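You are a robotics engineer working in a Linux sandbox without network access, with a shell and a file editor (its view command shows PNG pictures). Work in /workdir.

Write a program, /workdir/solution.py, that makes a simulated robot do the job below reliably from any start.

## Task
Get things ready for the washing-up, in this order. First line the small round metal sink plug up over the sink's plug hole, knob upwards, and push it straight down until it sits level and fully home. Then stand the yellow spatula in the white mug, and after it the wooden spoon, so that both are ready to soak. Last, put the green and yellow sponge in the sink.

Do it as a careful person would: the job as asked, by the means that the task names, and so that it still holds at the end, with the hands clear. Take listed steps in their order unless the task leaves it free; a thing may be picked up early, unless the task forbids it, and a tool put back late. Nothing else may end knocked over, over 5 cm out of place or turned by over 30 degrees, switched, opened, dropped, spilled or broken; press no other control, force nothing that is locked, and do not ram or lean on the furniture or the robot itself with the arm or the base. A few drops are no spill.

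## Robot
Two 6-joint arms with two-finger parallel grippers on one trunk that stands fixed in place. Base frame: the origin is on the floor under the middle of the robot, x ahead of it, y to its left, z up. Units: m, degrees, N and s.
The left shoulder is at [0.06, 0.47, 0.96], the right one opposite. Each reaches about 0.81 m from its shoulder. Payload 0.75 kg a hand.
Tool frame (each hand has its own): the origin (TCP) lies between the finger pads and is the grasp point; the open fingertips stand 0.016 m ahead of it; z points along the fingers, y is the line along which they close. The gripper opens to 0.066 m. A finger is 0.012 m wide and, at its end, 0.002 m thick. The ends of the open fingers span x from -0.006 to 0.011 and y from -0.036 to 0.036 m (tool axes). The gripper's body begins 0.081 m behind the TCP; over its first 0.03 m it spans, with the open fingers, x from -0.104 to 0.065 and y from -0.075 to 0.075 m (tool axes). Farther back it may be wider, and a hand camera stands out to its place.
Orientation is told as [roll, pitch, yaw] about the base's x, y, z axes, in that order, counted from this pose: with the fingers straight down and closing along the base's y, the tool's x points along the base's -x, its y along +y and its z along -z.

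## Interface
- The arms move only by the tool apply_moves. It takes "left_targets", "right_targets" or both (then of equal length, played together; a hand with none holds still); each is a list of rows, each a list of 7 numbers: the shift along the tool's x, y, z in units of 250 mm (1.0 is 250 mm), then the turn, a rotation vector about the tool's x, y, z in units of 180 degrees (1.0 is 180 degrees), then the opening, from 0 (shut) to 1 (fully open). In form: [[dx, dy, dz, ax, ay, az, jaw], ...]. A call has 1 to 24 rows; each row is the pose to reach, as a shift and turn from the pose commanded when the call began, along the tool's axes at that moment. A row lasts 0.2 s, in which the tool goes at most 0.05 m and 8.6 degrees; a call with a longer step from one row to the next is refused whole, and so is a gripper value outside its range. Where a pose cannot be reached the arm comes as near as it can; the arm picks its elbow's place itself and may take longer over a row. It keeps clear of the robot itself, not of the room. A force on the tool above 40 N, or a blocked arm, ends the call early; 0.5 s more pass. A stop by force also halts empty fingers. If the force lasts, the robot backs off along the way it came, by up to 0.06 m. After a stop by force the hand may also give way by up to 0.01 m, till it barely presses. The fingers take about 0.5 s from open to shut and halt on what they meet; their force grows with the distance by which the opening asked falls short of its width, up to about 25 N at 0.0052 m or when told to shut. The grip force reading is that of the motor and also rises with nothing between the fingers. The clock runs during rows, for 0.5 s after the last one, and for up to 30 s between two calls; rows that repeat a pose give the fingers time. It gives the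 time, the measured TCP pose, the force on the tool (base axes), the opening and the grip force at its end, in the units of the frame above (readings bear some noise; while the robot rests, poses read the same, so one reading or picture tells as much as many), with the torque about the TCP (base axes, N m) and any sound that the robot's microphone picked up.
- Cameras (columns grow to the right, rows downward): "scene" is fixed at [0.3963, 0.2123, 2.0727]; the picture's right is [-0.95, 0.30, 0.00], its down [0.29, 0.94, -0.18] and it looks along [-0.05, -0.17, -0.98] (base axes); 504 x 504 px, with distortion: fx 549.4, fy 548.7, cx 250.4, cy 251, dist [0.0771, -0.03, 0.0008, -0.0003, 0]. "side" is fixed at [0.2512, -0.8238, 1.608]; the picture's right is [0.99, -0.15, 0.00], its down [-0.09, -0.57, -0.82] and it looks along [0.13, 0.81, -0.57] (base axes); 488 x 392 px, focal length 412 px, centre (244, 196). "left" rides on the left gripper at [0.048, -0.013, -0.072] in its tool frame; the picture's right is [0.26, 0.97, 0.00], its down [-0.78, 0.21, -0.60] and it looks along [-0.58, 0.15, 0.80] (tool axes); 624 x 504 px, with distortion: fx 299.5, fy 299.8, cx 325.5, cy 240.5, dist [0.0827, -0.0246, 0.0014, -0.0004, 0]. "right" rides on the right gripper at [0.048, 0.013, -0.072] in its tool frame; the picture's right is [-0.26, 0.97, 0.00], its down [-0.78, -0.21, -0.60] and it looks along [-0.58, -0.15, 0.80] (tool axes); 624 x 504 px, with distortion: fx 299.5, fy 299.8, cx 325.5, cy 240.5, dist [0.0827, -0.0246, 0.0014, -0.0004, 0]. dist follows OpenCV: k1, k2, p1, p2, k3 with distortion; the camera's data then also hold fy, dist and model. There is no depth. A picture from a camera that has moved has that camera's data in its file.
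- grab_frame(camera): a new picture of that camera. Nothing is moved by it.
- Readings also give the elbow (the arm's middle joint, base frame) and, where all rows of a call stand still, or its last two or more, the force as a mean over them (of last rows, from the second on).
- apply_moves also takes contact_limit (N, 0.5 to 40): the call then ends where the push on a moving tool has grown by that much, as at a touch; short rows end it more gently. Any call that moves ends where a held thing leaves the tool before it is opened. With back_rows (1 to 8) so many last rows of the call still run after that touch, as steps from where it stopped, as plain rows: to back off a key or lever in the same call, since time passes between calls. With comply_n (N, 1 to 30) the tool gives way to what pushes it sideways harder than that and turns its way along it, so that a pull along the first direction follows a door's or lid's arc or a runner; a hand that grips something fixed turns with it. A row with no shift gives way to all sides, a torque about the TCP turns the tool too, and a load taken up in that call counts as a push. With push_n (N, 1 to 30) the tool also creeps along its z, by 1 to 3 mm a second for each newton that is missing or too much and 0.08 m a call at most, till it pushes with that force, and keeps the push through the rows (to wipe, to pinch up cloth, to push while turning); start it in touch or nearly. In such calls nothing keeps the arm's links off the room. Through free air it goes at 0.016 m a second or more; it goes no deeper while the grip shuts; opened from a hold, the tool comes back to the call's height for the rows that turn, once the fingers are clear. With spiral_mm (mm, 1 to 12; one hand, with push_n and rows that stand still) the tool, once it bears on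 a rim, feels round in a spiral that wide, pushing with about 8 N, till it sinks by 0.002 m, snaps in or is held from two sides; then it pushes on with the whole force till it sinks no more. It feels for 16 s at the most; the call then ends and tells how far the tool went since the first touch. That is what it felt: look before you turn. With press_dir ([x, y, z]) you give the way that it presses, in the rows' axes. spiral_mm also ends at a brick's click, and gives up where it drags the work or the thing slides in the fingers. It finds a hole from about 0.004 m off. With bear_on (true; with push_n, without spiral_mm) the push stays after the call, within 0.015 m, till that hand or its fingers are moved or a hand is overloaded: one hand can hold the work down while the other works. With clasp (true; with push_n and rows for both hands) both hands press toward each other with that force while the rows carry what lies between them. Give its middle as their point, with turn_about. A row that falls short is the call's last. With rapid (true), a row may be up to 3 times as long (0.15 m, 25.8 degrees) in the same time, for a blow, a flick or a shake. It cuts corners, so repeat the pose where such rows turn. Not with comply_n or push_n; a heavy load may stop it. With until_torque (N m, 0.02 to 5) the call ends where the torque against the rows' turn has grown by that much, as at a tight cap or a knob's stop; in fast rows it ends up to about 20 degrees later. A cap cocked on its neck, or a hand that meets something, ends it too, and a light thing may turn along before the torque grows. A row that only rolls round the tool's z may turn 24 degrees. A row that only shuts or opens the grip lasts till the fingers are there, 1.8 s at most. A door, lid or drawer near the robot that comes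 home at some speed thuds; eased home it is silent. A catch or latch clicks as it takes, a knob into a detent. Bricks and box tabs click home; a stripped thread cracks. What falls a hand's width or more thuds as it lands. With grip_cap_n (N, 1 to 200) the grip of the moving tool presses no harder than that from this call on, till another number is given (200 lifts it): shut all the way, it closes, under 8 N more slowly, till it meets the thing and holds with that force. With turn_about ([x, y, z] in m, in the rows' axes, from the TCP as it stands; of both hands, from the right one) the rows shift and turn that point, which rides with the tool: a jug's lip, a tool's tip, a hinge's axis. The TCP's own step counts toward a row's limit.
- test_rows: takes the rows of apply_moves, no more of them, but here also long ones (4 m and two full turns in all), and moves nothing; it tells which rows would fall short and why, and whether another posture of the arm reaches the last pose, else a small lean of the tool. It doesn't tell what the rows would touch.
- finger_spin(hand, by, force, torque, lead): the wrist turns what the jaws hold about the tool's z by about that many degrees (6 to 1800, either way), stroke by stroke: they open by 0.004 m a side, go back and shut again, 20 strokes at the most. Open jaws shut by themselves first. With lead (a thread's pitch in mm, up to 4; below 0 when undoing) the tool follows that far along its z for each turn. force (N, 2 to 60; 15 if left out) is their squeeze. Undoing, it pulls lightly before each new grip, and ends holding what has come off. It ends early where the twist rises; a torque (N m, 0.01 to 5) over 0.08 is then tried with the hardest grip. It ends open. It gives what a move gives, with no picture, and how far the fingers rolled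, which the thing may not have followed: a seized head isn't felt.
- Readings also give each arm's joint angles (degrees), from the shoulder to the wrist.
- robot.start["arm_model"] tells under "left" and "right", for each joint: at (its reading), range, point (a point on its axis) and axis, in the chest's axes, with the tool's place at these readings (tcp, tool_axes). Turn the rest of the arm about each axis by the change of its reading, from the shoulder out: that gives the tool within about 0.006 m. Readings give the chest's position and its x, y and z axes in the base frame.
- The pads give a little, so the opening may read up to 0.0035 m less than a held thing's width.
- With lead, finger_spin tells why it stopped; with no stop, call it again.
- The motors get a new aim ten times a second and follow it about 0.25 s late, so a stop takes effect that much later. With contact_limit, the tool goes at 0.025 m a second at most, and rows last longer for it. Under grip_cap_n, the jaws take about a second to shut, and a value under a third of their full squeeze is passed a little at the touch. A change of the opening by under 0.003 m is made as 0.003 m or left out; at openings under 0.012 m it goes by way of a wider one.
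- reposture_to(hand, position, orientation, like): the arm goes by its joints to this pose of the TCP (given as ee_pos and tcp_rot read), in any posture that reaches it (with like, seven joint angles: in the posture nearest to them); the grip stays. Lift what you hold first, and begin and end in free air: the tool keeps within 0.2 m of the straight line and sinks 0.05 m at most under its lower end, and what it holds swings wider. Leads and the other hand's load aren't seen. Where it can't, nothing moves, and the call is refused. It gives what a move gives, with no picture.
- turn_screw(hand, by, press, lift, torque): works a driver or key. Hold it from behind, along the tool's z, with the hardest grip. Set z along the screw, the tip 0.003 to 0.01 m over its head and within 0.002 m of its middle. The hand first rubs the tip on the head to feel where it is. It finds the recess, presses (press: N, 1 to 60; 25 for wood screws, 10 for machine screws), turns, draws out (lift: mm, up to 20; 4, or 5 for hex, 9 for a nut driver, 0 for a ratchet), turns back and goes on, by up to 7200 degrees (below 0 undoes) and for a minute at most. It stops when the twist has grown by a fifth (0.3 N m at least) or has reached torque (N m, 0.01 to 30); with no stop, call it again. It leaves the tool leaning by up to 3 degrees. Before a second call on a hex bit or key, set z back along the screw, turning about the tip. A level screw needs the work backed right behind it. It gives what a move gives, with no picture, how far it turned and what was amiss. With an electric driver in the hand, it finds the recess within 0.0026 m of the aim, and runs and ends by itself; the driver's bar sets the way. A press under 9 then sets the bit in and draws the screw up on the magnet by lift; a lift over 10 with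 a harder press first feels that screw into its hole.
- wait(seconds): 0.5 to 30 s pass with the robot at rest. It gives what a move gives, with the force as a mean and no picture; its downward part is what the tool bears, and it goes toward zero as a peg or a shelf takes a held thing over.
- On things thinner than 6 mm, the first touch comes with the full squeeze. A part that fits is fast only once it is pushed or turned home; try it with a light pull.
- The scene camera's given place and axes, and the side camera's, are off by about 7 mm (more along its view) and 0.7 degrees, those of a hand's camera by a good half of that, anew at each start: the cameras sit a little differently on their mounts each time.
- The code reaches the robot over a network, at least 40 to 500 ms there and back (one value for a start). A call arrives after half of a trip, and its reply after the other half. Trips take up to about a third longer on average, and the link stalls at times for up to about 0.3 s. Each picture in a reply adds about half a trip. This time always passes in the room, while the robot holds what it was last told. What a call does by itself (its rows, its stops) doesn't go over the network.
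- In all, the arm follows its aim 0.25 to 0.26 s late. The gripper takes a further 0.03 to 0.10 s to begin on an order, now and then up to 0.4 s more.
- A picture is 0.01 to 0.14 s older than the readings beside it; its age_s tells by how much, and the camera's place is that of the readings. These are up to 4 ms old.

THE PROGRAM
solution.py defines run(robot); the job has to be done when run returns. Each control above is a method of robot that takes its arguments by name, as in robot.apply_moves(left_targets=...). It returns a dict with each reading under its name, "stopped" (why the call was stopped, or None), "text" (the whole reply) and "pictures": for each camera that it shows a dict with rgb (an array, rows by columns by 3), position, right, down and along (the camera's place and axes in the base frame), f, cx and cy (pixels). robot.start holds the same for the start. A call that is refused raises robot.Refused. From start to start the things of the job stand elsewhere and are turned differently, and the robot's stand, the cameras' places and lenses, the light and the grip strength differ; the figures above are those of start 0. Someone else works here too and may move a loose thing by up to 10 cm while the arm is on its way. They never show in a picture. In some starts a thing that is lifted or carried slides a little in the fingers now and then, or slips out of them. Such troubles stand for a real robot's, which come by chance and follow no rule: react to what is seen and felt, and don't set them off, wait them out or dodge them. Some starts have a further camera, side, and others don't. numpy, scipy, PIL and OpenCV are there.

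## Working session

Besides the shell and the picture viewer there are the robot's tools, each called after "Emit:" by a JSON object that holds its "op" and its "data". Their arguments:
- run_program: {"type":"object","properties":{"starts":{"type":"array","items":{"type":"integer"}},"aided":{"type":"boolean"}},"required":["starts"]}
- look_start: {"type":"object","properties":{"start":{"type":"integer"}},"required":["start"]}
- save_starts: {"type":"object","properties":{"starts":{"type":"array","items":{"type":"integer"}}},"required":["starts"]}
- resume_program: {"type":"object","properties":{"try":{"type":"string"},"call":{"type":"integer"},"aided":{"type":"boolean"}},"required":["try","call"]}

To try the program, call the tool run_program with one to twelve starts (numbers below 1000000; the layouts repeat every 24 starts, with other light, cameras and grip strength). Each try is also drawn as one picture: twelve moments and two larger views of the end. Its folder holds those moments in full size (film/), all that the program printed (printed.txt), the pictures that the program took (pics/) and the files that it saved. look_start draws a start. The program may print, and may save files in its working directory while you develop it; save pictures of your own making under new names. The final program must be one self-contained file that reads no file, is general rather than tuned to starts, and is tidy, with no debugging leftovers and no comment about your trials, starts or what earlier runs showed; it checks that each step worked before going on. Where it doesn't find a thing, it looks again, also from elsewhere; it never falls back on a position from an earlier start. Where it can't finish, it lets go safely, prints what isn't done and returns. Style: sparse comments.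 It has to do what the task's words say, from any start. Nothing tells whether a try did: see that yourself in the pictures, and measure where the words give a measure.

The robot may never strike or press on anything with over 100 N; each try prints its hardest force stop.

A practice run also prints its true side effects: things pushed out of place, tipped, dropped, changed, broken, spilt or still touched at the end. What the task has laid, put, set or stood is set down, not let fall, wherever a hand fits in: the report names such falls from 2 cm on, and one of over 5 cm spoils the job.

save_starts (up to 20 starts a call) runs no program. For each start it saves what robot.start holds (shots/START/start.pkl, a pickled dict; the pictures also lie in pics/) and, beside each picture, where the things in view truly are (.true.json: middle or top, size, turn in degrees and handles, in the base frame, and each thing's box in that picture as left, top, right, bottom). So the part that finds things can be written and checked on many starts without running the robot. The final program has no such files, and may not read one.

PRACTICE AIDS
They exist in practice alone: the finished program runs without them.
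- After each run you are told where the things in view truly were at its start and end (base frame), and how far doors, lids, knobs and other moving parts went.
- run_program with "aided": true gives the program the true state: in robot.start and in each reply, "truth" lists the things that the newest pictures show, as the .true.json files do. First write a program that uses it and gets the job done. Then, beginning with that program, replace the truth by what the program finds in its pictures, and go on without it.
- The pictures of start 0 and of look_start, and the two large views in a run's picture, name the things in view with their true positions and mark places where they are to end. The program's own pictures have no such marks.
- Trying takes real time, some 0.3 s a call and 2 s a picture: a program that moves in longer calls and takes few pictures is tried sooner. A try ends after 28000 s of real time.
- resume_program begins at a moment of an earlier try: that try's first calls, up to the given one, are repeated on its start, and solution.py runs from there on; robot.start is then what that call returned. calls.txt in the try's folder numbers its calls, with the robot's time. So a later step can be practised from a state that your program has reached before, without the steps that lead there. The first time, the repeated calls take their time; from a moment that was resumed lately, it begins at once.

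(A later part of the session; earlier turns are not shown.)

```bash
cd /workdir; ls; ls src; wc -l src/*; cat mk.sh; cat src/a_core.py
```

```text
__pycache__
mk.sh
mont.py
mounts.pkl
o1
o2
pics
runs
shots
solution.py
src
start0
summ.py
t1.py
t10.py
t11.py
t12.py
t13.py
t14.py
t15.py
t16.py
t17.py
t18.py
t19.py
t2.py
t3.py
t4.py
t5.py
t6.py
t7.py
t8.py
t9.py
v
vw.py
vw2.py
a_core.py
b_see.py
base0.py
bk.py
c_room.py
d_job.py
dev.py
exp1.py
exp2.py
exp3.py
exp4.py
exp5.py
exp6.py
exp7.py
kin0.py
vis0.py
  514 src/a_core.py
  214 src/b_see.py
   37 src/base0.py
   60 src/bk.py
   59 src/c_room.py
  186 src/d_job.py
   41 src/dev.py
   19 src/exp1.py
   34 src/exp2.py
   26 src/exp3.py
   29 src/exp4.py
   41 src/exp5.py
   17 src/exp6.py
   13 src/exp7.py
   23 src/kin0.py
   68 src/vis0.py
 1381 total
#!/bin/bash
cat "$@" > solution.py; python3 -m py_compile solution.py
"""Plug the sink, stand the spatula and the spoon in the mug, put the sponge in the sink.

All places are kept in the frame of the scene camera's picture of the worktop. The hand cameras
are tied to it by the grain of the stone, and to the fingers by their outline.
"""
from itertools import product

import cv2
import numpy as np
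from scipy.linalg import block_diag
from scipy.optimize import least_squares
from scipy.spatial.transform import Rotation

TOP = 0.910
FLOOR = 0.740
UP = np.array([0.0, 0.0, 1.0])
rad = np.radians
norm = np.linalg.norm


class Trouble(Exception):
    pass


# ---------------------------------------------------------------- geometry

def turn(v):
    return cv2.Rodrigues(np.asarray(v, float))[0]


def turn_of(R):
    return Rotation.from_matrix(R).as_rotvec()


def rz(a):
    c, s = np.cos(a), np.sin(a)
    return np.array([[c, -s, 0], [s, c, 0], [0, 0, 1]])


def ry(a):
    c, s = np.cos(a), np.sin(a)
    return np.array([[c, 0, s], [0, 1, 0], [-s, 0, c]])


def aim(yaw, tilt=0.0):
    """Tool axes with the fingers tilted from straight down toward the heading yaw."""
    return rz(yaw) @ ry(np.pi - tilt)


def heading(a):
    return np.array([np.cos(a), np.sin(a), 0.0])


def bearing(v):
    return np.arctan2(v[1], v[0])


def wrap(a):
    return (a + np.pi) % (2 * np.pi) - np.pi


def unit(v):
    return v / (norm(v, axis=-1, keepdims=True) + 1e-12)


def cross(a, b):
    return a[..., [1, 2, 0]] * b[..., [2, 0, 1]] - a[..., [2, 0, 1]] * b[..., [1, 2, 0]]


def at(p, z):
    return np.array([p[0], p[1], z])


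def sample(img, uv):
    uv = np.asarray(uv, np.float32)
    flat = uv.reshape(-1, 2)
    rows = np.pad(flat, ((0, -len(flat) % 512), (0, 0))).reshape(-1, 512, 2)
    out = cv2.remap(img, rows, None, cv2.INTER_LINEAR, borderMode=cv2.BORDER_REPLICATE)
    return out.reshape((-1,) + img.shape[2:])[:len(flat)].reshape(uv.shape[:-1] + img.shape[2:])


def blur(img, sigma):
    return cv2.GaussianBlur(img.astype(np.float32), (0, 0), sigma)


# ---------------------------------------------------------------- cameras

class View:
    def __init__(self, pic):
        self.rgb = np.ascontiguousarray(pic["rgb"][..., :3])
        self.h, self.w = self.rgb.shape[:2]
        self.p = np.array(pic["position"], float)
        u, _, v = np.linalg.svd(np.array([pic["right"], pic["down"], pic["along"]], float).T)
        self.R = u @ v
        self.K = np.array([[pic["f"], 0, pic["cx"]], [0, pic.get("fy", pic["f"]), pic["cy"]], [0, 0, 1.0]])
        self.dist = np.array(pic.get("dist", np.zeros(5)), float)
        self.free = np.ones((self.h, self.w), np.float32)
        self.grey = blur(self.rgb.mean(2), 0.7)

    def project(self, P):
        Q = (np.asarray(P, float) - self.p) @ self.R
        z = np.maximum(Q[..., 2], 1e-4)
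        x, y = Q[..., 0] / z, Q[..., 1] / z
        r2 = x * x + y * y
        shrink = np.sqrt(np.minimum(1, 2.6 / (r2 + 1e-12)))
        x, y, r2 = x * shrink, y * shrink, np.minimum(r2, 2.6)
        k1, k2, p1, p2, k3 = self.dist
        g = 1 + r2 * (k1 + r2 * (k2 + r2 * k3))
        u = self.K[0, 0] * (x * g + 2 * p1 * x * y + p2 * (r2 + 2 * x * x)) + self.K[0, 2]
        v = self.K[1, 1] * (y * g + p1 * (r2 + 2 * y * y) + 2 * p2 * x * y) + self.K[1, 2]
        return np.stack([u, v], -1)

    def rays(self, uv):
        uv = np.asarray(uv, float).reshape(-1, 1, 2)
        n = cv2.undistortPointsIter(uv, self.K, self.dist, None, None, (3, 20, 1e-6)).reshape(-1, 2)
        return np.c_[n, np.ones(len(n))] @ self.R.T

    def sees(self, uv, margin=1):
        inside = ((uv[..., 0] >= margin) & (uv[..., 0] <= self.w - 1 - margin)
                  & (uv[..., 1] >= margin) & (uv[..., 1] <= self.h - 1 - margin))
        return inside & (sample(self.free, uv) > 0.9)

    def plan(self, grid, z, img=None):
        """The picture as seen from above on the level z, and where it is valid."""
        uv = self.project(grid.points(z)).astype(np.float32)
        size = uv.shape[1::-1]
        fine = cv2.resize(uv, (size[0] * 3, size[1] * 3))
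        out = cv2.remap(self.rgb if img is None else img, fine, None, cv2.INTER_LINEAR,
                        borderMode=cv2.BORDER_REPLICATE)
        return cv2.resize(out, size, interpolation=cv2.INTER_AREA), self.sees(uv)


class Grid:
    def __init__(self, low, high, step):
        self.low, self.step = np.array(low[:2], float), step
        self.shape = tuple(int(n) for n in np.ceil((np.array(high[:2]) - self.low) / step))

    def points(self, z):
        i, j = np.indices(self.shape)
        return np.stack([self.low[0] + i * self.step, self.low[1] + j * self.step, np.full(self.shape, z)], -1)

    def place(self, ij):
        return self.low + np.asarray(ij) * self.step


def edge_points(img, uv, normal, reach, least, sign=1):
    """The strongest step of img along each normal; sign 0 takes steps of either sense."""
    s = np.arange(-reach - 1.5, reach + 1.6, 0.5)
    across, along = uv[:, None] + normal[:, None] * s[None, :, None], normal[:, None, ::-1] * [1, -1]
    line = sum(sample(img, across + t * along) for t in (-2, 0, 2)) / 3
    d = line[:, 2:] - line[:, :-2]
    sign = np.reshape(sign, (-1, 1))
    d = np.where(sign == 0, np.abs(d), d * sign)
    s = s[1:-1]
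    k = (d * (1 - 0.3 * (s / (reach + 1)) ** 2))[:, 2:-2].argmax(1) + 2
    i = np.arange(len(k))
    w = np.maximum(np.stack([d[i, k + j] for j in range(-2, 3)], 1), 0) ** 2
    off = s[k] + (w * np.arange(-2, 3) * 0.5).sum(1) / (w.sum(1) + 1e-9)
    return uv + normal * off[:, None], d[i, k] > least


def normals(view, P, T):
    uv = view.project(P)
    t = unit(view.project(P + 1e-4 * T) - uv)
    return uv, np.stack([-t[..., 1], t[..., 0]], -1)


def grain(img):
    g = np.log(img.astype(np.float32) + 12)
    return blur(g, 0.7) - blur(g, 3.5)


def speckle(plan):
    """How grainy a plan view is, in the direction in which it is least so."""
    g = np.log(plan.astype(np.float32).mean(2) + 12)
    return np.sqrt(np.maximum(cv2.cornerMinEigenVal(g, 5, ksize=3), 0))


def grain_matches(view, scene, grid, reach):
    """Pairs of worktop points: where the hand camera puts a patch, and where the scene camera does."""
    ref = grain(scene.plan(grid, TOP)[0])
    img, ok = view.plan(grid, TOP)
    h = 7
    ok &= norm(grid.points(TOP) - view.p, axis=-1) < 3.2 * (view.p[2] - TOP)
    ok = cv2.erode(ok.astype(np.uint8), np.ones((2 * h + 1, 2 * h + 1), np.uint8)) > 0
    ok &= cv2.blur((speckle(img) > 0.06).astype(np.float32), (2 * h + 3, 2 * h + 3)) > 0.93
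    img = grain(img)
    m = h + reach
    ok[:m], ok[-m - 1:], ok[:, :m], ok[:, -m - 1:] = False, False, False, False
    stride = int(np.clip(np.sqrt(ok.sum() / 260), 4, 12))
    pairs = []
    for i, j in np.argwhere(ok[::stride, ::stride]) * stride:
        c = cv2.matchTemplate(ref[i - m:i + m + 1, j - m:j + m + 1], img[i - h:i + h + 1, j - h:j + h + 1],
                              cv2.TM_CCOEFF_NORMED)
        _, best, _, (b, a) = cv2.minMaxLoc(c)
        if best < 0.5 or min(a, b) < 1 or max(a, b) >= 2 * reach:
            continue
        da = 0.5 * (c[a - 1, b] - c[a + 1, b]) / min(c[a - 1, b] + c[a + 1, b] - 2 * best, -1e-6)
        db = 0.5 * (c[a, b - 1] - c[a, b + 1]) / min(c[a, b - 1] + c[a, b + 1] - 2 * best, -1e-6)
        pairs.append([grid.place((i, j)), grid.place((i + a + da - reach, j + b + db - reach))])
    return np.array(pairs).reshape(-1, 2, 2), stride


def register(view, scene, tcp, cov):
    """Shift and turn (about tcp) that put the view in the scene's frame, and what is known of it."""
    p0, R0 = view.p, view.R
    middle = p0 + 0.1 * R0[:, 2]
    grid = Grid(middle - 0.27, middle + 0.27, 0.002)
    prior = np.linalg.cholesky(np.linalg.inv(cov)).T
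    x = np.zeros(6)
    wide = 26 if np.sqrt(cov.diagonal()[:2].max()) > 0.006 else 10
    for reach, tol in ((wide, 3.5), (5, 2.0), (3, 1.3)):
        pairs, stride = grain_matches(view, scene, grid, reach)
        keep = None
        if len(pairs) >= 14:
            keep = cv2.estimateAffine2D(pairs[:, 0] * 1000, pairs[:, 1] * 1000, ransacReprojThreshold=tol)[1]
        if keep is None or keep.sum() < max(14, 0.12 * len(pairs)):
            view.p, view.R = p0, R0
            return None
        pairs = pairs[keep.ravel() > 0]
        rays = (np.c_[pairs[:, 0], np.full(len(pairs), TOP)] - view.p) @ view.R @ R0.T
        sigma = 0.0004 * max(1.0, 12 / stride)

        def misfit(x):
            E = turn(x[3:])
            p, d = tcp + x[:3] + E @ (p0 - tcp), rays @ E.T
            e = (p + d * ((TOP - p[2]) / d[:, 2:]))[:, :2] - pairs[:, 1]
            return np.r_[e.ravel() / sigma, prior @ x]

        fit = least_squares(misfit, x, loss="soft_l1", x_scale=0.001)
        x = fit.x
        view.p, view.R = tcp + x[:3] + turn(x[3:]) @ (p0 - tcp), turn(x[3:]) @ R0
    if norm(prior @ x) > 9 or np.median(np.abs(fit.fun[:-6])) * sigma > 0.0006:
        view.p, view.R = p0, R0
        return None
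    J = fit.jac[:-6]
    info = J.T @ J + np.diag([1 / 0.05 ** 2] * 3 + [1 / 0.2 ** 2] * 3)
    return x + np.linalg.solve(info, prior.T @ prior @ x), np.linalg.inv(info)


# Outline of an open finger in the tool's axes: back edge, end, front edge.
FINGER = np.array([[[0.0155, 0.0508, -0.020], [0.0083, 0.0350, 0.016]],
                   [[0.0083, 0.0331, 0.016], [-0.0015, 0.0330, 0.016]],
                   [[-0.0015, 0.0330, 0.016], [-0.0255, 0.0397, -0.050]]])


def fit_mount(view):
    """Corrects a view that is given in the tool's axes by the outline of the open fingers."""
    P, T = [], []
    for side in (1, -1):
        for (a, b), t in zip(FINGER * [1, side, 1], (np.linspace(0.1, 0.9, 14), np.linspace(0.3, 0.8, 5),
                                                     np.linspace(0.1, 0.9, 14))):
            P += list(a + (b - a) * t[:, None])
            T += [unit(b - a) * side] * len(t)
    P, T = np.array(P), np.array(T)
    p0, R0 = view.p, view.R
    n = normals(view, P, T)[1]
    dark = blur(view.grey < 50, 3)
    span = np.arange(-13.5, 13.6, 1.5) / 1000
    shifts = np.stack(np.meshgrid(span, span, span), -1).reshape(-1, 3)
    uv = view.project(P - shifts[:, None])
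    x = np.r_[shifts[(sample(dark, uv - 5 * n) - sample(dark, uv + 5 * n)).mean(1).argmax()], 0, 0, 0]

    def outline(x):
        view.p, view.R = p0 + x[:3], turn(x[3:]) @ R0
        return normals(view, P, T)

    for reach in (12, 6, 3):
        uv, n = outline(x)
        e, ok = edge_points(view.grey, uv, n, reach, 5)
        ok &= view.sees(uv, reach) & (sample(view.grey, e - 4 * n) < 65)

        def misfit(x):
            uv, n = outline(x)
            return np.r_[((e - uv) * n).sum(1)[ok] / 0.3, x[:3] / 0.004, x[3:] / 0.005]

        fit = least_squares(misfit, x, loss="cauchy", f_scale=reach / 2, x_scale=0.001)
        x = fit.x
    outline(x)
    return (np.abs(fit.fun[:-6]) < 2.5).sum() >= 0.65 * len(P)


def finger_mask(view, width):
    """1 where the fingers don't hide the room; the view is given in the tool's axes."""
    free = np.ones((view.h, view.w), np.float32)
    shape = np.array([[0.0083, 0.033, 0.016], [0.0083, 0.035, 0.016], [-0.0015, 0.033, 0.016],
                      [0.0155, 0.051, -0.020], [0.024, 0.068, -0.045], [0.022, 0.036, -0.05],
                      [-0.0255, 0.0397, -0.05], [-0.036, 0.042, -0.08], [-0.03, 0.07, -0.08]])
    shape[:, 1] += (width - 0.066) / 2
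    for side in (1, -1):
        S = shape * [1, side, 1]
        for a in S:
            for b in S:
                t = np.linspace(0, 1, 6)[:, None]
                uv = view.project(np.r_[a + (b - a) * t, [S.mean(0)]])
                cv2.fillConvexPoly(free, cv2.convexHull(np.round(uv).astype(np.int32)), 0)
    return cv2.erode(free, np.ones((7, 7), np.uint8))


# ---------------------------------------------------------------- arms

UPPER, FORE, HAND, BEND = 0.3059, 0.300, 0.200, rad(11.3)
LOW = rad([-170, -100, 35, -168, 12, -171])
HIGH = rad([170, 67, 165, 168, 121, 171])
SMOOTH = np.array([0.001] * 3 + [0.005] * 3) ** 2


def softness(q):
    """How far each joint's aim stands from the joint under its weight, and by friction to either side."""
    a, b, c = np.sin([q[1] + BEND, q[1] + q[2], q[1] + q[2] + q[4]])
    return (rad([0, -0.83 * a - 0.89 * b - 0.27 * c, -0.06 * a - 0.25 * b - 0.07 * c, 0, 0, 0]),
            rad([0.17, 0.67 + 0.5 * abs(a), 0.42, 0.23, 0.12, 0.15]))


class Arm:
    """One arm. Joint angles are those read, mirrored on the left; poses are true ones."""

    def __init__(self, robot, hand, shared):
        self.robot, self.hand, self.shared = robot, hand, shared
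        self.side = 1 if hand == "left" else -1
        self.sign = np.array([-1, 1, 1, -1, 1, -1.0]) if hand == "left" else np.ones(6)
        self.shoulder = np.array(robot.start["arm_model"][hand]["point"][1]) + robot.start["chest position"]
        self.lead = np.zeros(6)
        self.jaw = 1.0
        self.load = np.zeros((0, 4))
        self.tone = None
        self.mount = None
        self.mounted = False
        self.fixes = []

    def read(self, name):
        return self.shared["reading"][f"{self.hand}_{name}"]

    @property
    def q(self):
        q = rad(np.delete(self.read("joint angles"), 2)) * self.sign
        p, _, axes, points = self.chain(q)
        J = cross(axes, p - points).T
        return q + J.T @ np.linalg.solve(J @ J.T + 0.01 * np.eye(3), self.read("ee_pos") - p)

    def chain(self, q):
        A = rz(q[0])
        elbow = self.shoulder + A @ ry(q[1] + BEND)[:, 2] * UPPER
        B = A @ ry(q[1] + q[2])
        wrist = elbow + B[:, 2] * FORE
        C = B @ rz(q[3])
        R = C @ ry(q[4]) @ rz(q[5])
        axes = np.array([UP, A[:, 1], A[:, 1], B[:, 2], C[:, 1], R[:, 2]])
        return wrist + R[:, 2] * HAND, R, axes, np.array([self.shoulder, self.shoulder, elbow, wrist, wrist, wrist])

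    def inverse(self, p, R):
        w = p - HAND * R[:, 2] - self.shoulder
        e = np.arccos(np.clip((w @ w - UPPER ** 2 - FORE ** 2) / (2 * UPPER * FORE), -1, 1))
        a = np.arctan2(norm(w[:2]), w[2]) - np.arctan2(FORE * np.sin(e), UPPER + FORE * np.cos(e))
        M = (rz(bearing(w)) @ ry(a + e)).T @ R
        return np.array([bearing(w), a - BEND, e + BEND, np.arctan2(M[1, 2], M[0, 2]),
                         np.arccos(np.clip(M[2, 2], -1, 1)), np.arctan2(M[2, 1], -M[2, 0])])

    # The error of the read pose: offsets of the joints and of the scene's frame, and a smooth rest.
    def causes(self, q):
        p, _, axes, points = self.chain(q)
        A = np.zeros((6, 14))
        A[:3, :6], A[3:, :6] = cross(axes, p - points).T, axes.T
        A[:3, 6:9] = np.eye(3)
        x, y, z = p - [0.4, 0, TOP]
        A[:, 9] = -y, x, 0, 0, 0, 1
        A[:3, 10] = x, y, z
        A[:2, 11], A[:2, 12] = (x, -y), (y, x)
        A[:, 13] = A[:, 1] * norm((p - self.shoulder)[:2])
        return A * np.r_[rad([1.1, 0.7, 0.7, 2.5, 2.2, 2.2]), 0.014, 0.014, 0.003, 0.012, 0.01, 0.003, 0.003, 0.01]

    @staticmethod
    def nearness(qa, qb):
        return np.exp(-0.5 * np.sum(((qa - qb) / [0.7, 0.7, 0.7, 0.7, 0.7, 1.5]) ** 2, axis=-1))

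    def kinship(self, qa, qb):
        return self.causes(qa) @ self.causes(qb).T + self.nearness(qa, qb) * np.diag(SMOOTH)

    def learn(self, q, error, cov):
        self.fixes = self.fixes[-24:] + [(q, error, cov + np.diag([0.0005 ** 2] * 3 + [0.002 ** 2] * 3))]
        self.postures = np.array([fix[0] for fix in self.fixes])
        A = np.vstack([self.causes(q) for q in self.postures])
        near = self.nearness(self.postures[:, None], self.postures)
        self.gain = np.linalg.inv(A @ A.T + np.kron(near, np.diag(SMOOTH)) + block_diag(*[f[2] for f in self.fixes]))
        weights = self.gain @ np.concatenate([fix[1] for fix in self.fixes])
        self.offsets, self.rests = A.T @ weights, weights.reshape(-1, 6) * SMOOTH

    def error(self, q):
        if not self.fixes:
            return np.zeros(6)
        return self.causes(q) @ self.offsets + self.nearness(self.postures, q) @ self.rests

    def doubt(self, q):
        cov = self.kinship(q, q) + np.diag([0.001 ** 2] * 3 + [0.004 ** 2] * 3)
        if self.fixes:
            k = np.hstack([self.kinship(q, other) for other in self.postures])
            cov -= k @ self.gain @ k.T
        return cov

    def pose(self, q=None):
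        q = self.q if q is None else q
        p, R = self.chain(q)[:2]
        e = self.error(q)
        return p + e[:3], turn(e[3:]) @ R

    def solve(self, p, R):
        q = self.inverse(p, R)
        for _ in range(2):
            e = self.error(q)
            q = self.inverse(p - e[:3], turn(-e[3:]) @ R)
        return q

    @staticmethod
    def spare(q):
        return min((q - LOW).min(), (HIGH - q).min())

    def call(self, name, **args):
        reply = getattr(self.robot, name)(**args)
        if "left_ee_pos" in reply:
            self.shared["reading"] = reply
        return reply

    def follow(self, path, pace=1.0, pressing=False, **extra):
        """Runs through joint angles, leading each joint by its friction; gives the reason of a stop."""
        path = np.array([self.q] + list(path))
        leads, mark, way = [self.lead], path[0].copy(), np.zeros(6)
        for q in path[1:]:
            moved = np.abs(q - mark) > rad(0.05)
            way = np.where(moved, np.sign(q - mark), way)
            leads.append(np.where(way == 0, leads[-1], way * softness(q)[1]))
            mark = np.where(moved, q, mark)
        aims = path + np.array(leads) + [softness(q)[0] for q in path]
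        aimed = aims[0]
        self.daim = aims[-1] - aims[0]
        poses = [self.chain(q)[:2] for q in aims]
        cost = np.cumsum([0] + [max(norm(b[0] - a[0]) / 0.04, norm(turn_of(a[1].T @ b[1])) / rad(7),
                                    np.abs(qb - qa).max() / rad(10), 1e-6)
                                for a, b, qa, qb in zip(poses, poses[1:], aims, aims[1:])]) / pace
        ease = np.array([0.0, 0.1, 0.4, 1.0])
        marks = np.r_[np.linspace(0, max(cost[-1] - 1, 0), int(np.ceil(max(cost[-1] - 1, 0))) + 1)[1:],
                      cost[-1] - min(cost[-1], 1) * ease[2::-1]]
        aims = np.stack([np.interp(marks, cost, column) for column in aims.T], 1)
        for part in np.array_split(aims, int(np.ceil(len(aims) / 24))):
            p0, R0 = self.chain(aimed)[:2]
            rows = [[*map(float, R0.T @ (p - p0) / 0.25), *map(float, turn_of(R0.T @ R) / np.pi), self.jaw]
                    for p, R in (self.chain(q)[:2] for q in part)]
            stop = self.call("apply_moves", **{self.hand + "_targets": rows}, **extra)["stopped"]
            if stop:
                self.lead = np.zeros(6)
                return stop
            aimed = part[-1]
        q = self.q
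        sag, stick = softness(q)
        self.lead = aimed - q - sag
        if not pressing:
            slid = (q - path[0]) * way > rad(0.08)
            self.lead = np.where(slid, way * stick, np.clip(self.lead, -stick, stick))
        return None

    def line(self, p, R, start=None):
        p0, R0 = start or self.pose()
        w = turn_of(R @ R0.T)
        n = int(max(1, norm(p - p0) / 0.015, norm(w) / rad(5)))
        return [self.solve(p0 + (p - p0) * t, turn(w * t) @ R0) for t in np.arange(1, n + 1) / n]

    def arc(self, q, start=None):
        q0 = self.q if start is None else start
        n = int(max(1, np.abs(q - q0).max() / rad(4)))
        return [q0 + (q - q0) * t for t in np.arange(1, n + 1) / n]

    def settle(self, p, R, tol):
        for _ in range(6):
            p1, R1 = self.pose()
            twisted = norm(turn_of(R1 @ R.T)) > rad(1.5)
            if norm(p1 - p) < tol and not twisted:
                break
            stop = self.follow([self.solve(p, R if twisted else R1)])
            if stop:
                return stop
        return None

    def go(self, p, R, pace=1.0, tol=None, **extra):
        return self.follow(self.line(p, R), pace, **extra) or (tol and self.settle(p, R, tol))

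    def grip(self, jaw, **extra):
        self.jaw = float(np.clip(jaw, 0, 1))
        self.call("apply_moves", **{self.hand + "_targets": [[0, 0, 0, 0, 0, 0, self.jaw]] * 2}, **extra)
        return self.read("width")

    def look(self, fix=True):
        """A picture of the hand's camera, placed in the scene's frame."""
        self.call("wait", seconds=0.5)
        view = View(self.robot.grab_frame(camera=self.hand)["pictures"][self.hand])
        q = self.q
        if not self.mounted:
            p, R = self.chain(q)[:2]
            view.p, view.R = R.T @ (view.p - p), R.T @ view.R
            self.mount = view.p, view.R
            if self.read("width") > 0.0645 and fit_mount(view):
                self.mount, self.mounted = (view.p, view.R), True
        view.p, view.R = self.mount
        view.free = finger_mask(view, self.read("width"))
        p, R = self.pose(q)
        view.p, view.R, view.fixed = p + R @ self.mount[0], R @ self.mount[1], False
        if fix and self.mounted:
            found = register(view, self.shared["scene"], p, self.doubt(q))
            if found:
                x, cov = found
                p0, R0 = self.chain(q)[:2]
                self.learn(q, np.r_[p + x[:3] - p0, turn_of(turn(x[3:]) @ R @ R0.T)], cov)
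                view.fixed = True
        view.tool_R = view.R @ self.mount[1].T
        view.tool_p = view.p - view.tool_R @ self.mount[0]
        return view
```

```bash
cd /workdir; cat src/b_see.py src/c_room.py
```

```text
# ---------------------------------------------------------------- finding things

def ramp(x, low, high):
    return np.clip((x - low) / (high - low), 0, 1)


def stone_tone(view, grid):
    """The usual log colour of the worktop, against which other colours are judged."""
    plan, ok = view.plan(grid, TOP)
    ok &= cv2.erode((speckle(plan) > 0.06).astype(np.uint8), np.ones((7, 7), np.uint8)) > 0
    return np.median(np.log(blur(plan, 1.5) + 8)[ok], axis=0) if ok.sum() > 200 else None


def hues(view):
    g = np.log(blur(view.rgb, 0.6) + 8) - view.tone.astype(np.float32)
    return g[..., 0] - g[..., 1], g[..., 2] - g[..., 1], g[..., 1]


def yellow(view):
    red, blue, light = hues(view)
    return ramp(-blue, 0.2, 0.6) * ramp(-red, -0.25, -0.08) * ramp(red, -0.55, -0.35) * ramp(light, -0.3, 0.1)


def wooden(view):
    red, blue, light = hues(view)
    return ramp(red, 0.0, 0.09) * ramp(red - blue, 0.12, 0.32) * ramp(blue, -0.9, -0.65) * ramp(light, -0.4, 0.1)


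def green(view):
    red, blue, light = hues(view)
    return ramp(-red, 0.25, 0.5) * ramp(-blue, -0.35, -0.15) * ramp(blue, -1.0, -0.7) * ramp(light, -1.2, -0.8)


def fit_outline(shots, outline, x0, sigma, reaches, least):
    """Moves a model until its outline lies on the edges of the shots, pairs of a view and an image.

    outline(x, view) gives points, tangents and the sense of the step. Also gives the share of the
    visible outline that fits, and the share of the outline that is visible.
    """
    x0, sigma = np.array(x0, float), np.array(sigma, float)
    x, fits, seen = x0, 0.0, 0.0
    for reach in reaches:
        edges, visible = [], []
        for view, img in shots:
            P, T, sense = outline(x, view)
            uv, n = normals(view, P, T)
            pixels = max(2.0, reach * view.K[0, 0] / norm(P.mean(0) - view.p))
            e, ok = edge_points(img, uv, n, pixels, least, sense)
            visible.append(view.sees(uv, 3) & view.sees(e, 3))
            edges.append((view, e, n, ok & visible[-1]))

        def misfit(x):
            off = [((e - view.project(outline(x, view)[0])) * n).sum(1)[ok] for view, e, n, ok in edges]
            return np.concatenate(off)

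        def weighted(x):
            off, soft = misfit(x), max(0.7, pixels / 4)
            return np.r_[np.sign(off) * soft * np.sqrt(np.log1p((off / soft) ** 2)), (x - x0) / sigma]

        visible = np.concatenate(visible)
        if sum(edge[3].sum() for edge in edges) < 8:
            return x0, 0.0, visible.mean()
        x = least_squares(weighted, x, x_scale=sigma, max_nfev=20).x
        fits, seen = (np.abs(misfit(x)) < max(1.0, pixels / 2.5)).sum() / visible.sum(), visible.mean()
    return x, fits, seen


def circles(middle, rings, R=np.eye(3), count=72):
    """The outline of rings, each a radius, a height and the sense of its step."""
    a = np.linspace(0, 2 * np.pi, count, endpoint=False)
    out, along = np.c_[np.cos(a), np.sin(a), 0 * a] @ R.T, np.c_[-np.sin(a), np.cos(a), 0 * a] @ R.T
    return (np.vstack([middle + r * out + z * R[:, 2] for r, z, _ in rings]), np.tile(along, (len(rings), 1)),
            np.repeat([ring[2] for ring in rings], count))


class Round:
    """A round thing, known by the bands in which the brightness rises (1), falls (-1) or just steps (0)."""

    step, length = 0.002, 0.1

    def __init__(self, name, height, bands, rings, least):
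        self.name, self.height, self.bands, self.rings, self.least = name, height, bands, rings, least

    def scores(self, view, grid, z):
        plan, ok = view.plan(grid, z + self.height)
        a, b = np.gradient(blur(np.log(plan.astype(np.float32).mean(2) + 12), 0.0012 / grid.step))
        size = np.hypot(a, b) + 13 * grid.step
        a, b = a / size * ok, b / size * ok
        h = int(0.05 / grid.step)
        i, j = np.mgrid[-h:h + 1, -h:h + 1]
        r, t = np.hypot(i, j) * grid.step, np.arctan2(j, i)
        signed, plain = np.zeros(r.shape), np.zeros(r.shape)
        for inner, outer, sense, weight in self.bands:
            w = ramp(r, inner - grid.step, inner) * ramp(-r, -outer - grid.step, -outer)
            signed += w / w.sum() * weight * sense
            plain += w / w.sum() * weight * (sense == 0)
        parts = ((a, signed * np.cos(t)), (b, signed * np.sin(t)),
                 (a * a - b * b, plain * np.cos(2 * t)), (2 * a * b, plain * np.sin(2 * t)))
        return sum(cv2.filter2D(f, -1, k.astype(np.float32), borderType=cv2.BORDER_CONSTANT) for f, k in parts)

    def search(self, view, grid, z, allowed=True):
        """Score and foot of the best match, and no heading."""
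        score = np.where(allowed, self.scores(view, grid, z), -1)
        ij = np.unravel_index(score.argmax(), score.shape)
        return float(score[ij]), at(grid.place(ij), z), 0.0

    def refine(self, view, p, angle, slack):
        p, fits, seen = fit_outline([(view, np.log(view.grey + 12))], lambda x, _: circles(x, self.rings), p,
                                    [0.01, 0.01, slack], (0.004, 0.002, 0.001), 0.025)
        return p, angle, fits, seen


class Plug(Round):
    PROFILE = [(0.0334, 0.0047, 0), (0.0268, 0.008, 0), (0.0098, 0.021, 0)]

    def match(self, view, p, span):
        """Score and foot of the place near p where rim, crease and knob lie best along edges."""
        down, right = np.gradient(np.log(view.grey + 12))
        P, T, _ = circles(p, self.PROFILE, count=48)
        n = normals(view, P, T)[1]
        shifts = Grid((-span, -span), (span, span), 0.0007).points(0).reshape(-1, 3)
        uv = view.project(P + shifts[:, None])
        a, b = sample(right, uv), sample(down, uv)
        across, along = a * n[:, 0] + b * n[:, 1], a * n[:, 1] - b * n[:, 0]
        score = ((across ** 2 - along ** 2) / (a * a + b * b + 0.02 ** 2) * view.sees(uv)).mean(1)
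        return float(score.max()), p + shifts[score.argmax()]

    def search(self, view, grid, z, allowed=True):
        score, found = np.where(allowed, self.scores(view, grid, z), -1).astype(np.float32), []
        for _ in range(4):
            i, j = np.unravel_index(score.argmax(), score.shape)
            fine, p = self.match(view, at(grid.place((i, j)), z), 0.008)
            found.append(((float(score[i, j]) + fine) / 2, p, 0.0))
            cv2.circle(score, (int(j), int(i)), int(0.015 / grid.step), -1, -1)
        return max(found, key=lambda f: f[0])


class Long:
    """A flat lying thing, known by its colour and by its half width along its length, head first."""

    step = 0.003

    def __init__(self, name, height, colour, table, least):
        self.name, self.height, self.colour, self.least = name, height, colour, least
        self.s, self.half = np.array(table, float).T / 1000
        self.length = self.s[-1]

    def width(self, s):
        return np.interp(s, self.s, self.half)

    def template(self, angle, step):
        h = int((self.length / 2 + 0.025) / step)
        i, j = np.mgrid[-h:h + 1, -h:h + 1] * step
        s = self.length / 2 - (i * np.cos(angle) + j * np.sin(angle))
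        out = np.maximum(np.abs(j * np.cos(angle) - i * np.sin(angle)) - self.width(s),
                         np.maximum(-s, s - self.length))
        weight = np.minimum(1, 0.012 / self.width(s))
        inside, around = ramp(-out, 0, step) * weight, ramp(out, step, 2 * step) * ramp(-out, -0.014, -0.011)
        return (inside / inside.sum()).astype(np.float32), (around / around.sum()).astype(np.float32)

    def search(self, view, grid, z, allowed=True):
        """Score, middle of the foot and heading of the head of the best match."""
        plan, ok = view.plan(grid, z + self.height, self.colour(view))
        within, without = (plan - 0.4) * ok, (plan - 0.6) * ok

        def best(angles):
            found = []
            for angle in angles:
                inside, around = self.template(angle, grid.step)
                score = np.where(allowed, cv2.filter2D(within, -1, inside, borderType=cv2.BORDER_CONSTANT)
                                 - 0.67 * cv2.filter2D(without, -1, around, borderType=cv2.BORDER_CONSTANT), -1)
                ij = np.unravel_index(score.argmax(), score.shape)
                found.append((float(score[ij]), at(grid.place(ij), z), float(wrap(angle))))
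            return max(found, key=lambda f: f[0])

        angle = best(rad(np.arange(0, 360, 5)))[2]
        return best([angle + rad(a + b) for a in (0, 180) for b in np.arange(-3, 3.1, 1)])

    def outline(self, middle, R, view):
        """The edges as the view sees them; R's x points to the head, its z is across the flat side."""
        s = np.linspace(0.003, self.length - 0.003, int(self.length / 0.004))
        half, slope = self.width(s), (self.width(s + 0.001) - self.width(s - 0.001)) / 0.002
        ends = np.linspace(-0.8, 0.8, 11)
        P = np.r_[np.c_[s, half], np.c_[s, -half], np.c_[0 * ends, ends * self.half[0]],
                  np.c_[0 * ends + self.length, ends * self.half[-1]]]
        T = np.r_[np.c_[1 + 0 * s, slope], np.c_[-1 + 0 * s, slope], [[0, 1]] * 11, [[0, -1]] * 11]
        flat = np.array([-R[:, 0], R[:, 1]])
        facing = np.sign((view.p - middle) @ R[:, 2])
        return middle + (P - [self.length / 2, 0]) @ flat, unit(T @ flat) * facing, -1

    def refine(self, view, p, angle, slack):
        x, fits, seen = fit_outline([(view, self.colour(view))],
                                    lambda x, v: self.outline(x[:3] + self.height * UP, rz(x[3]), v),
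                                    np.r_[p, angle], [0.01, 0.01, slack, 0.1], (0.005, 0.003, 0.002), 0.08)
        return x[:3], x[3], fits, seen

    def balls(self, middle, R):
        s = np.linspace(0.015, self.length - 0.008, int(self.length / 0.02))
        return np.c_[middle + np.outer(self.length / 2 - s, R[:, 0]), self.width(s)]


HOLE = Round("plug hole", 0.0, [(0.019, 0.021, -1, 0.33), (0.028, 0.030, 1, 0.33), (0.044, 0.047, 1, 0.33)],
             [(0.0449, 0.0, 1)], 0.35)
PLUG = Plug("plug", 0.005, [(0.008, 0.013, 1, 0.25), (0.026, 0.034, -1, 0.45), (0.026, 0.035, 0, 0.6)],
            [(0.0334, 0.0047, 0)], 0.35)
MUG = Round("mug", 0.095, [(0.033, 0.035, 1, 0.4), (0.040, 0.042, -1, 0.4), (0.033, 0.042, 0, 0.3)],
            [(0.0353, 0.095, 1), (0.040, 0.095, -1)], 0.38)
SPATULA = Long("spatula", 0.004, yellow, [(0, 16), (6, 22), (63, 22), (68, 16), (69, 8), (174, 6), (179, 11),
                                          (189, 15), (199, 11), (204, 3)], 0.5)
SPOON = Long("spoon", 0.007, wooden, [(0, 3), (4, 10), (12, 17), (26, 22.5), (43, 24.5), (60, 22.5), (74, 17),
                                      (82, 10), (88, 6), (299, 6)], 0.55)
SPONGE = Long("sponge", 0.032, green, [(0, 30.5), (91, 30.5)], 0.5)


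# ---------------------------------------------------------------- keeping clear of the room

# Balls (x, y, z, radius) that cover the shut finger on the tool's +y side, and the rest of the hand.
FINGER_BALLS = np.array([[3, 1, 9, 6], [2, 6, -4, 11], [0, 9, -20, 14], [10, 15, -42, 13], [-14, 15, -42, 13],
                         [10, 20, -62, 14], [-18, 20, -62, 14]]) / 1000
HAND_BALLS = np.array([[x, y, -88, 20] for x in (-17, 6) for y in (-58, -30, 0, 30, 58)]
                      + [[52, -11, -86, 20], [52, 11, -86, 20], [35, 0, -115, 22], [-55, 0, -125, 25],
                         [-95, -12, -118, 36], [-95, 12, -118, 36], [-8, 0, -135, 40], [-8, 0, -190, 46]]) / 1000
# The tap and the kettle as upright posts (x, y from the plug hole, radius, foot, top).
FITTINGS = np.array([[0.02, 0, 0.02, 1.11, 1.22], [0.06, 0, 0.03, 1.19, 1.28], [0.13, 0, 0.05, 1.19, 1.28],
                     [0.2, 0, 0.06, 0.9, 1.24], [0.047, 0.476, 0.092, 0.9, 0.96], [0.047, 0.476, 0.078, 0.9, 1.16],
                     [0.047, 0.375, 0.032, 0.9, 1.15], [-0.05, 0.423, 0.02, 0.9, 0.96]])


class Room:
    def __init__(self, hole):
        self.hole = hole
        self.loose = {}

    def inset(self, P):
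        """How far points lie inside the sink's walls, seen from above."""
        x, y = P[..., 0] - self.hole[0], P[..., 1] - self.hole[1]
        return np.minimum(np.minimum(x + 0.205, 0.135 - x), 0.168 - np.abs(y))

    def on_top(self, P):
        d = P - self.hole
        return (d[..., 0] > -0.35) & (d[..., 1] < 0.62) & (self.inset(P) < 0)

    def above(self, balls):
        """Clearance from the worktop, the sink and the wall cupboards."""
        P, r = balls[:, :3], balls[:, 3]
        inset, z = self.inset(P), P[:, 2]
        d = np.where(inset > 0, np.minimum(np.hypot(inset, np.maximum(z - TOP, 0)), z - FLOOR), z - TOP)
        cupboard = np.maximum(self.hole[0] - 0.1 - P[:, 0], 1.38 - z)
        return (np.minimum(d, cupboard) - r).min()

    def beside(self, balls, but=()):
        """Clearance from what stands on the worktop."""
        posts = np.vstack([FITTINGS + np.r_[self.hole[:2], 0, 0, 0]]
                          + [posts for thing, posts in self.loose.items() if thing not in but])
        out = norm(balls[:, None, :2] - posts[:, :2], axis=-1) - posts[:, 2]
        over = np.maximum(balls[:, None, 2] - posts[:, 4], posts[:, 3] - balls[:, None, 2])
        d = np.hypot(np.maximum(out, 0), np.maximum(over, 0)) + np.minimum(np.maximum(out, over), 0)
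        return (d - balls[:, None, 3]).min()


def placed(balls, p, R):
    return np.c_[p + balls[:, :3] @ R.T, balls[:, 3]]


def body(arm, q, width):
    """The balls of the fingers, and those of the hand and the forearm."""
    p, R = arm.pose(q)
    elbow, wrist = arm.chain(q)[3][2:4]
    finger = FINGER_BALLS + [0, width / 2, 0, 0]
    forearm = np.c_[elbow + (wrist - elbow) * np.linspace(0, 1, 8)[:, None], np.full(8, 0.035)]
    return placed(np.vstack([finger, finger * [1, -1, 1, 1]]), p, R), np.vstack([placed(HAND_BALLS, p, R), forearm])
```

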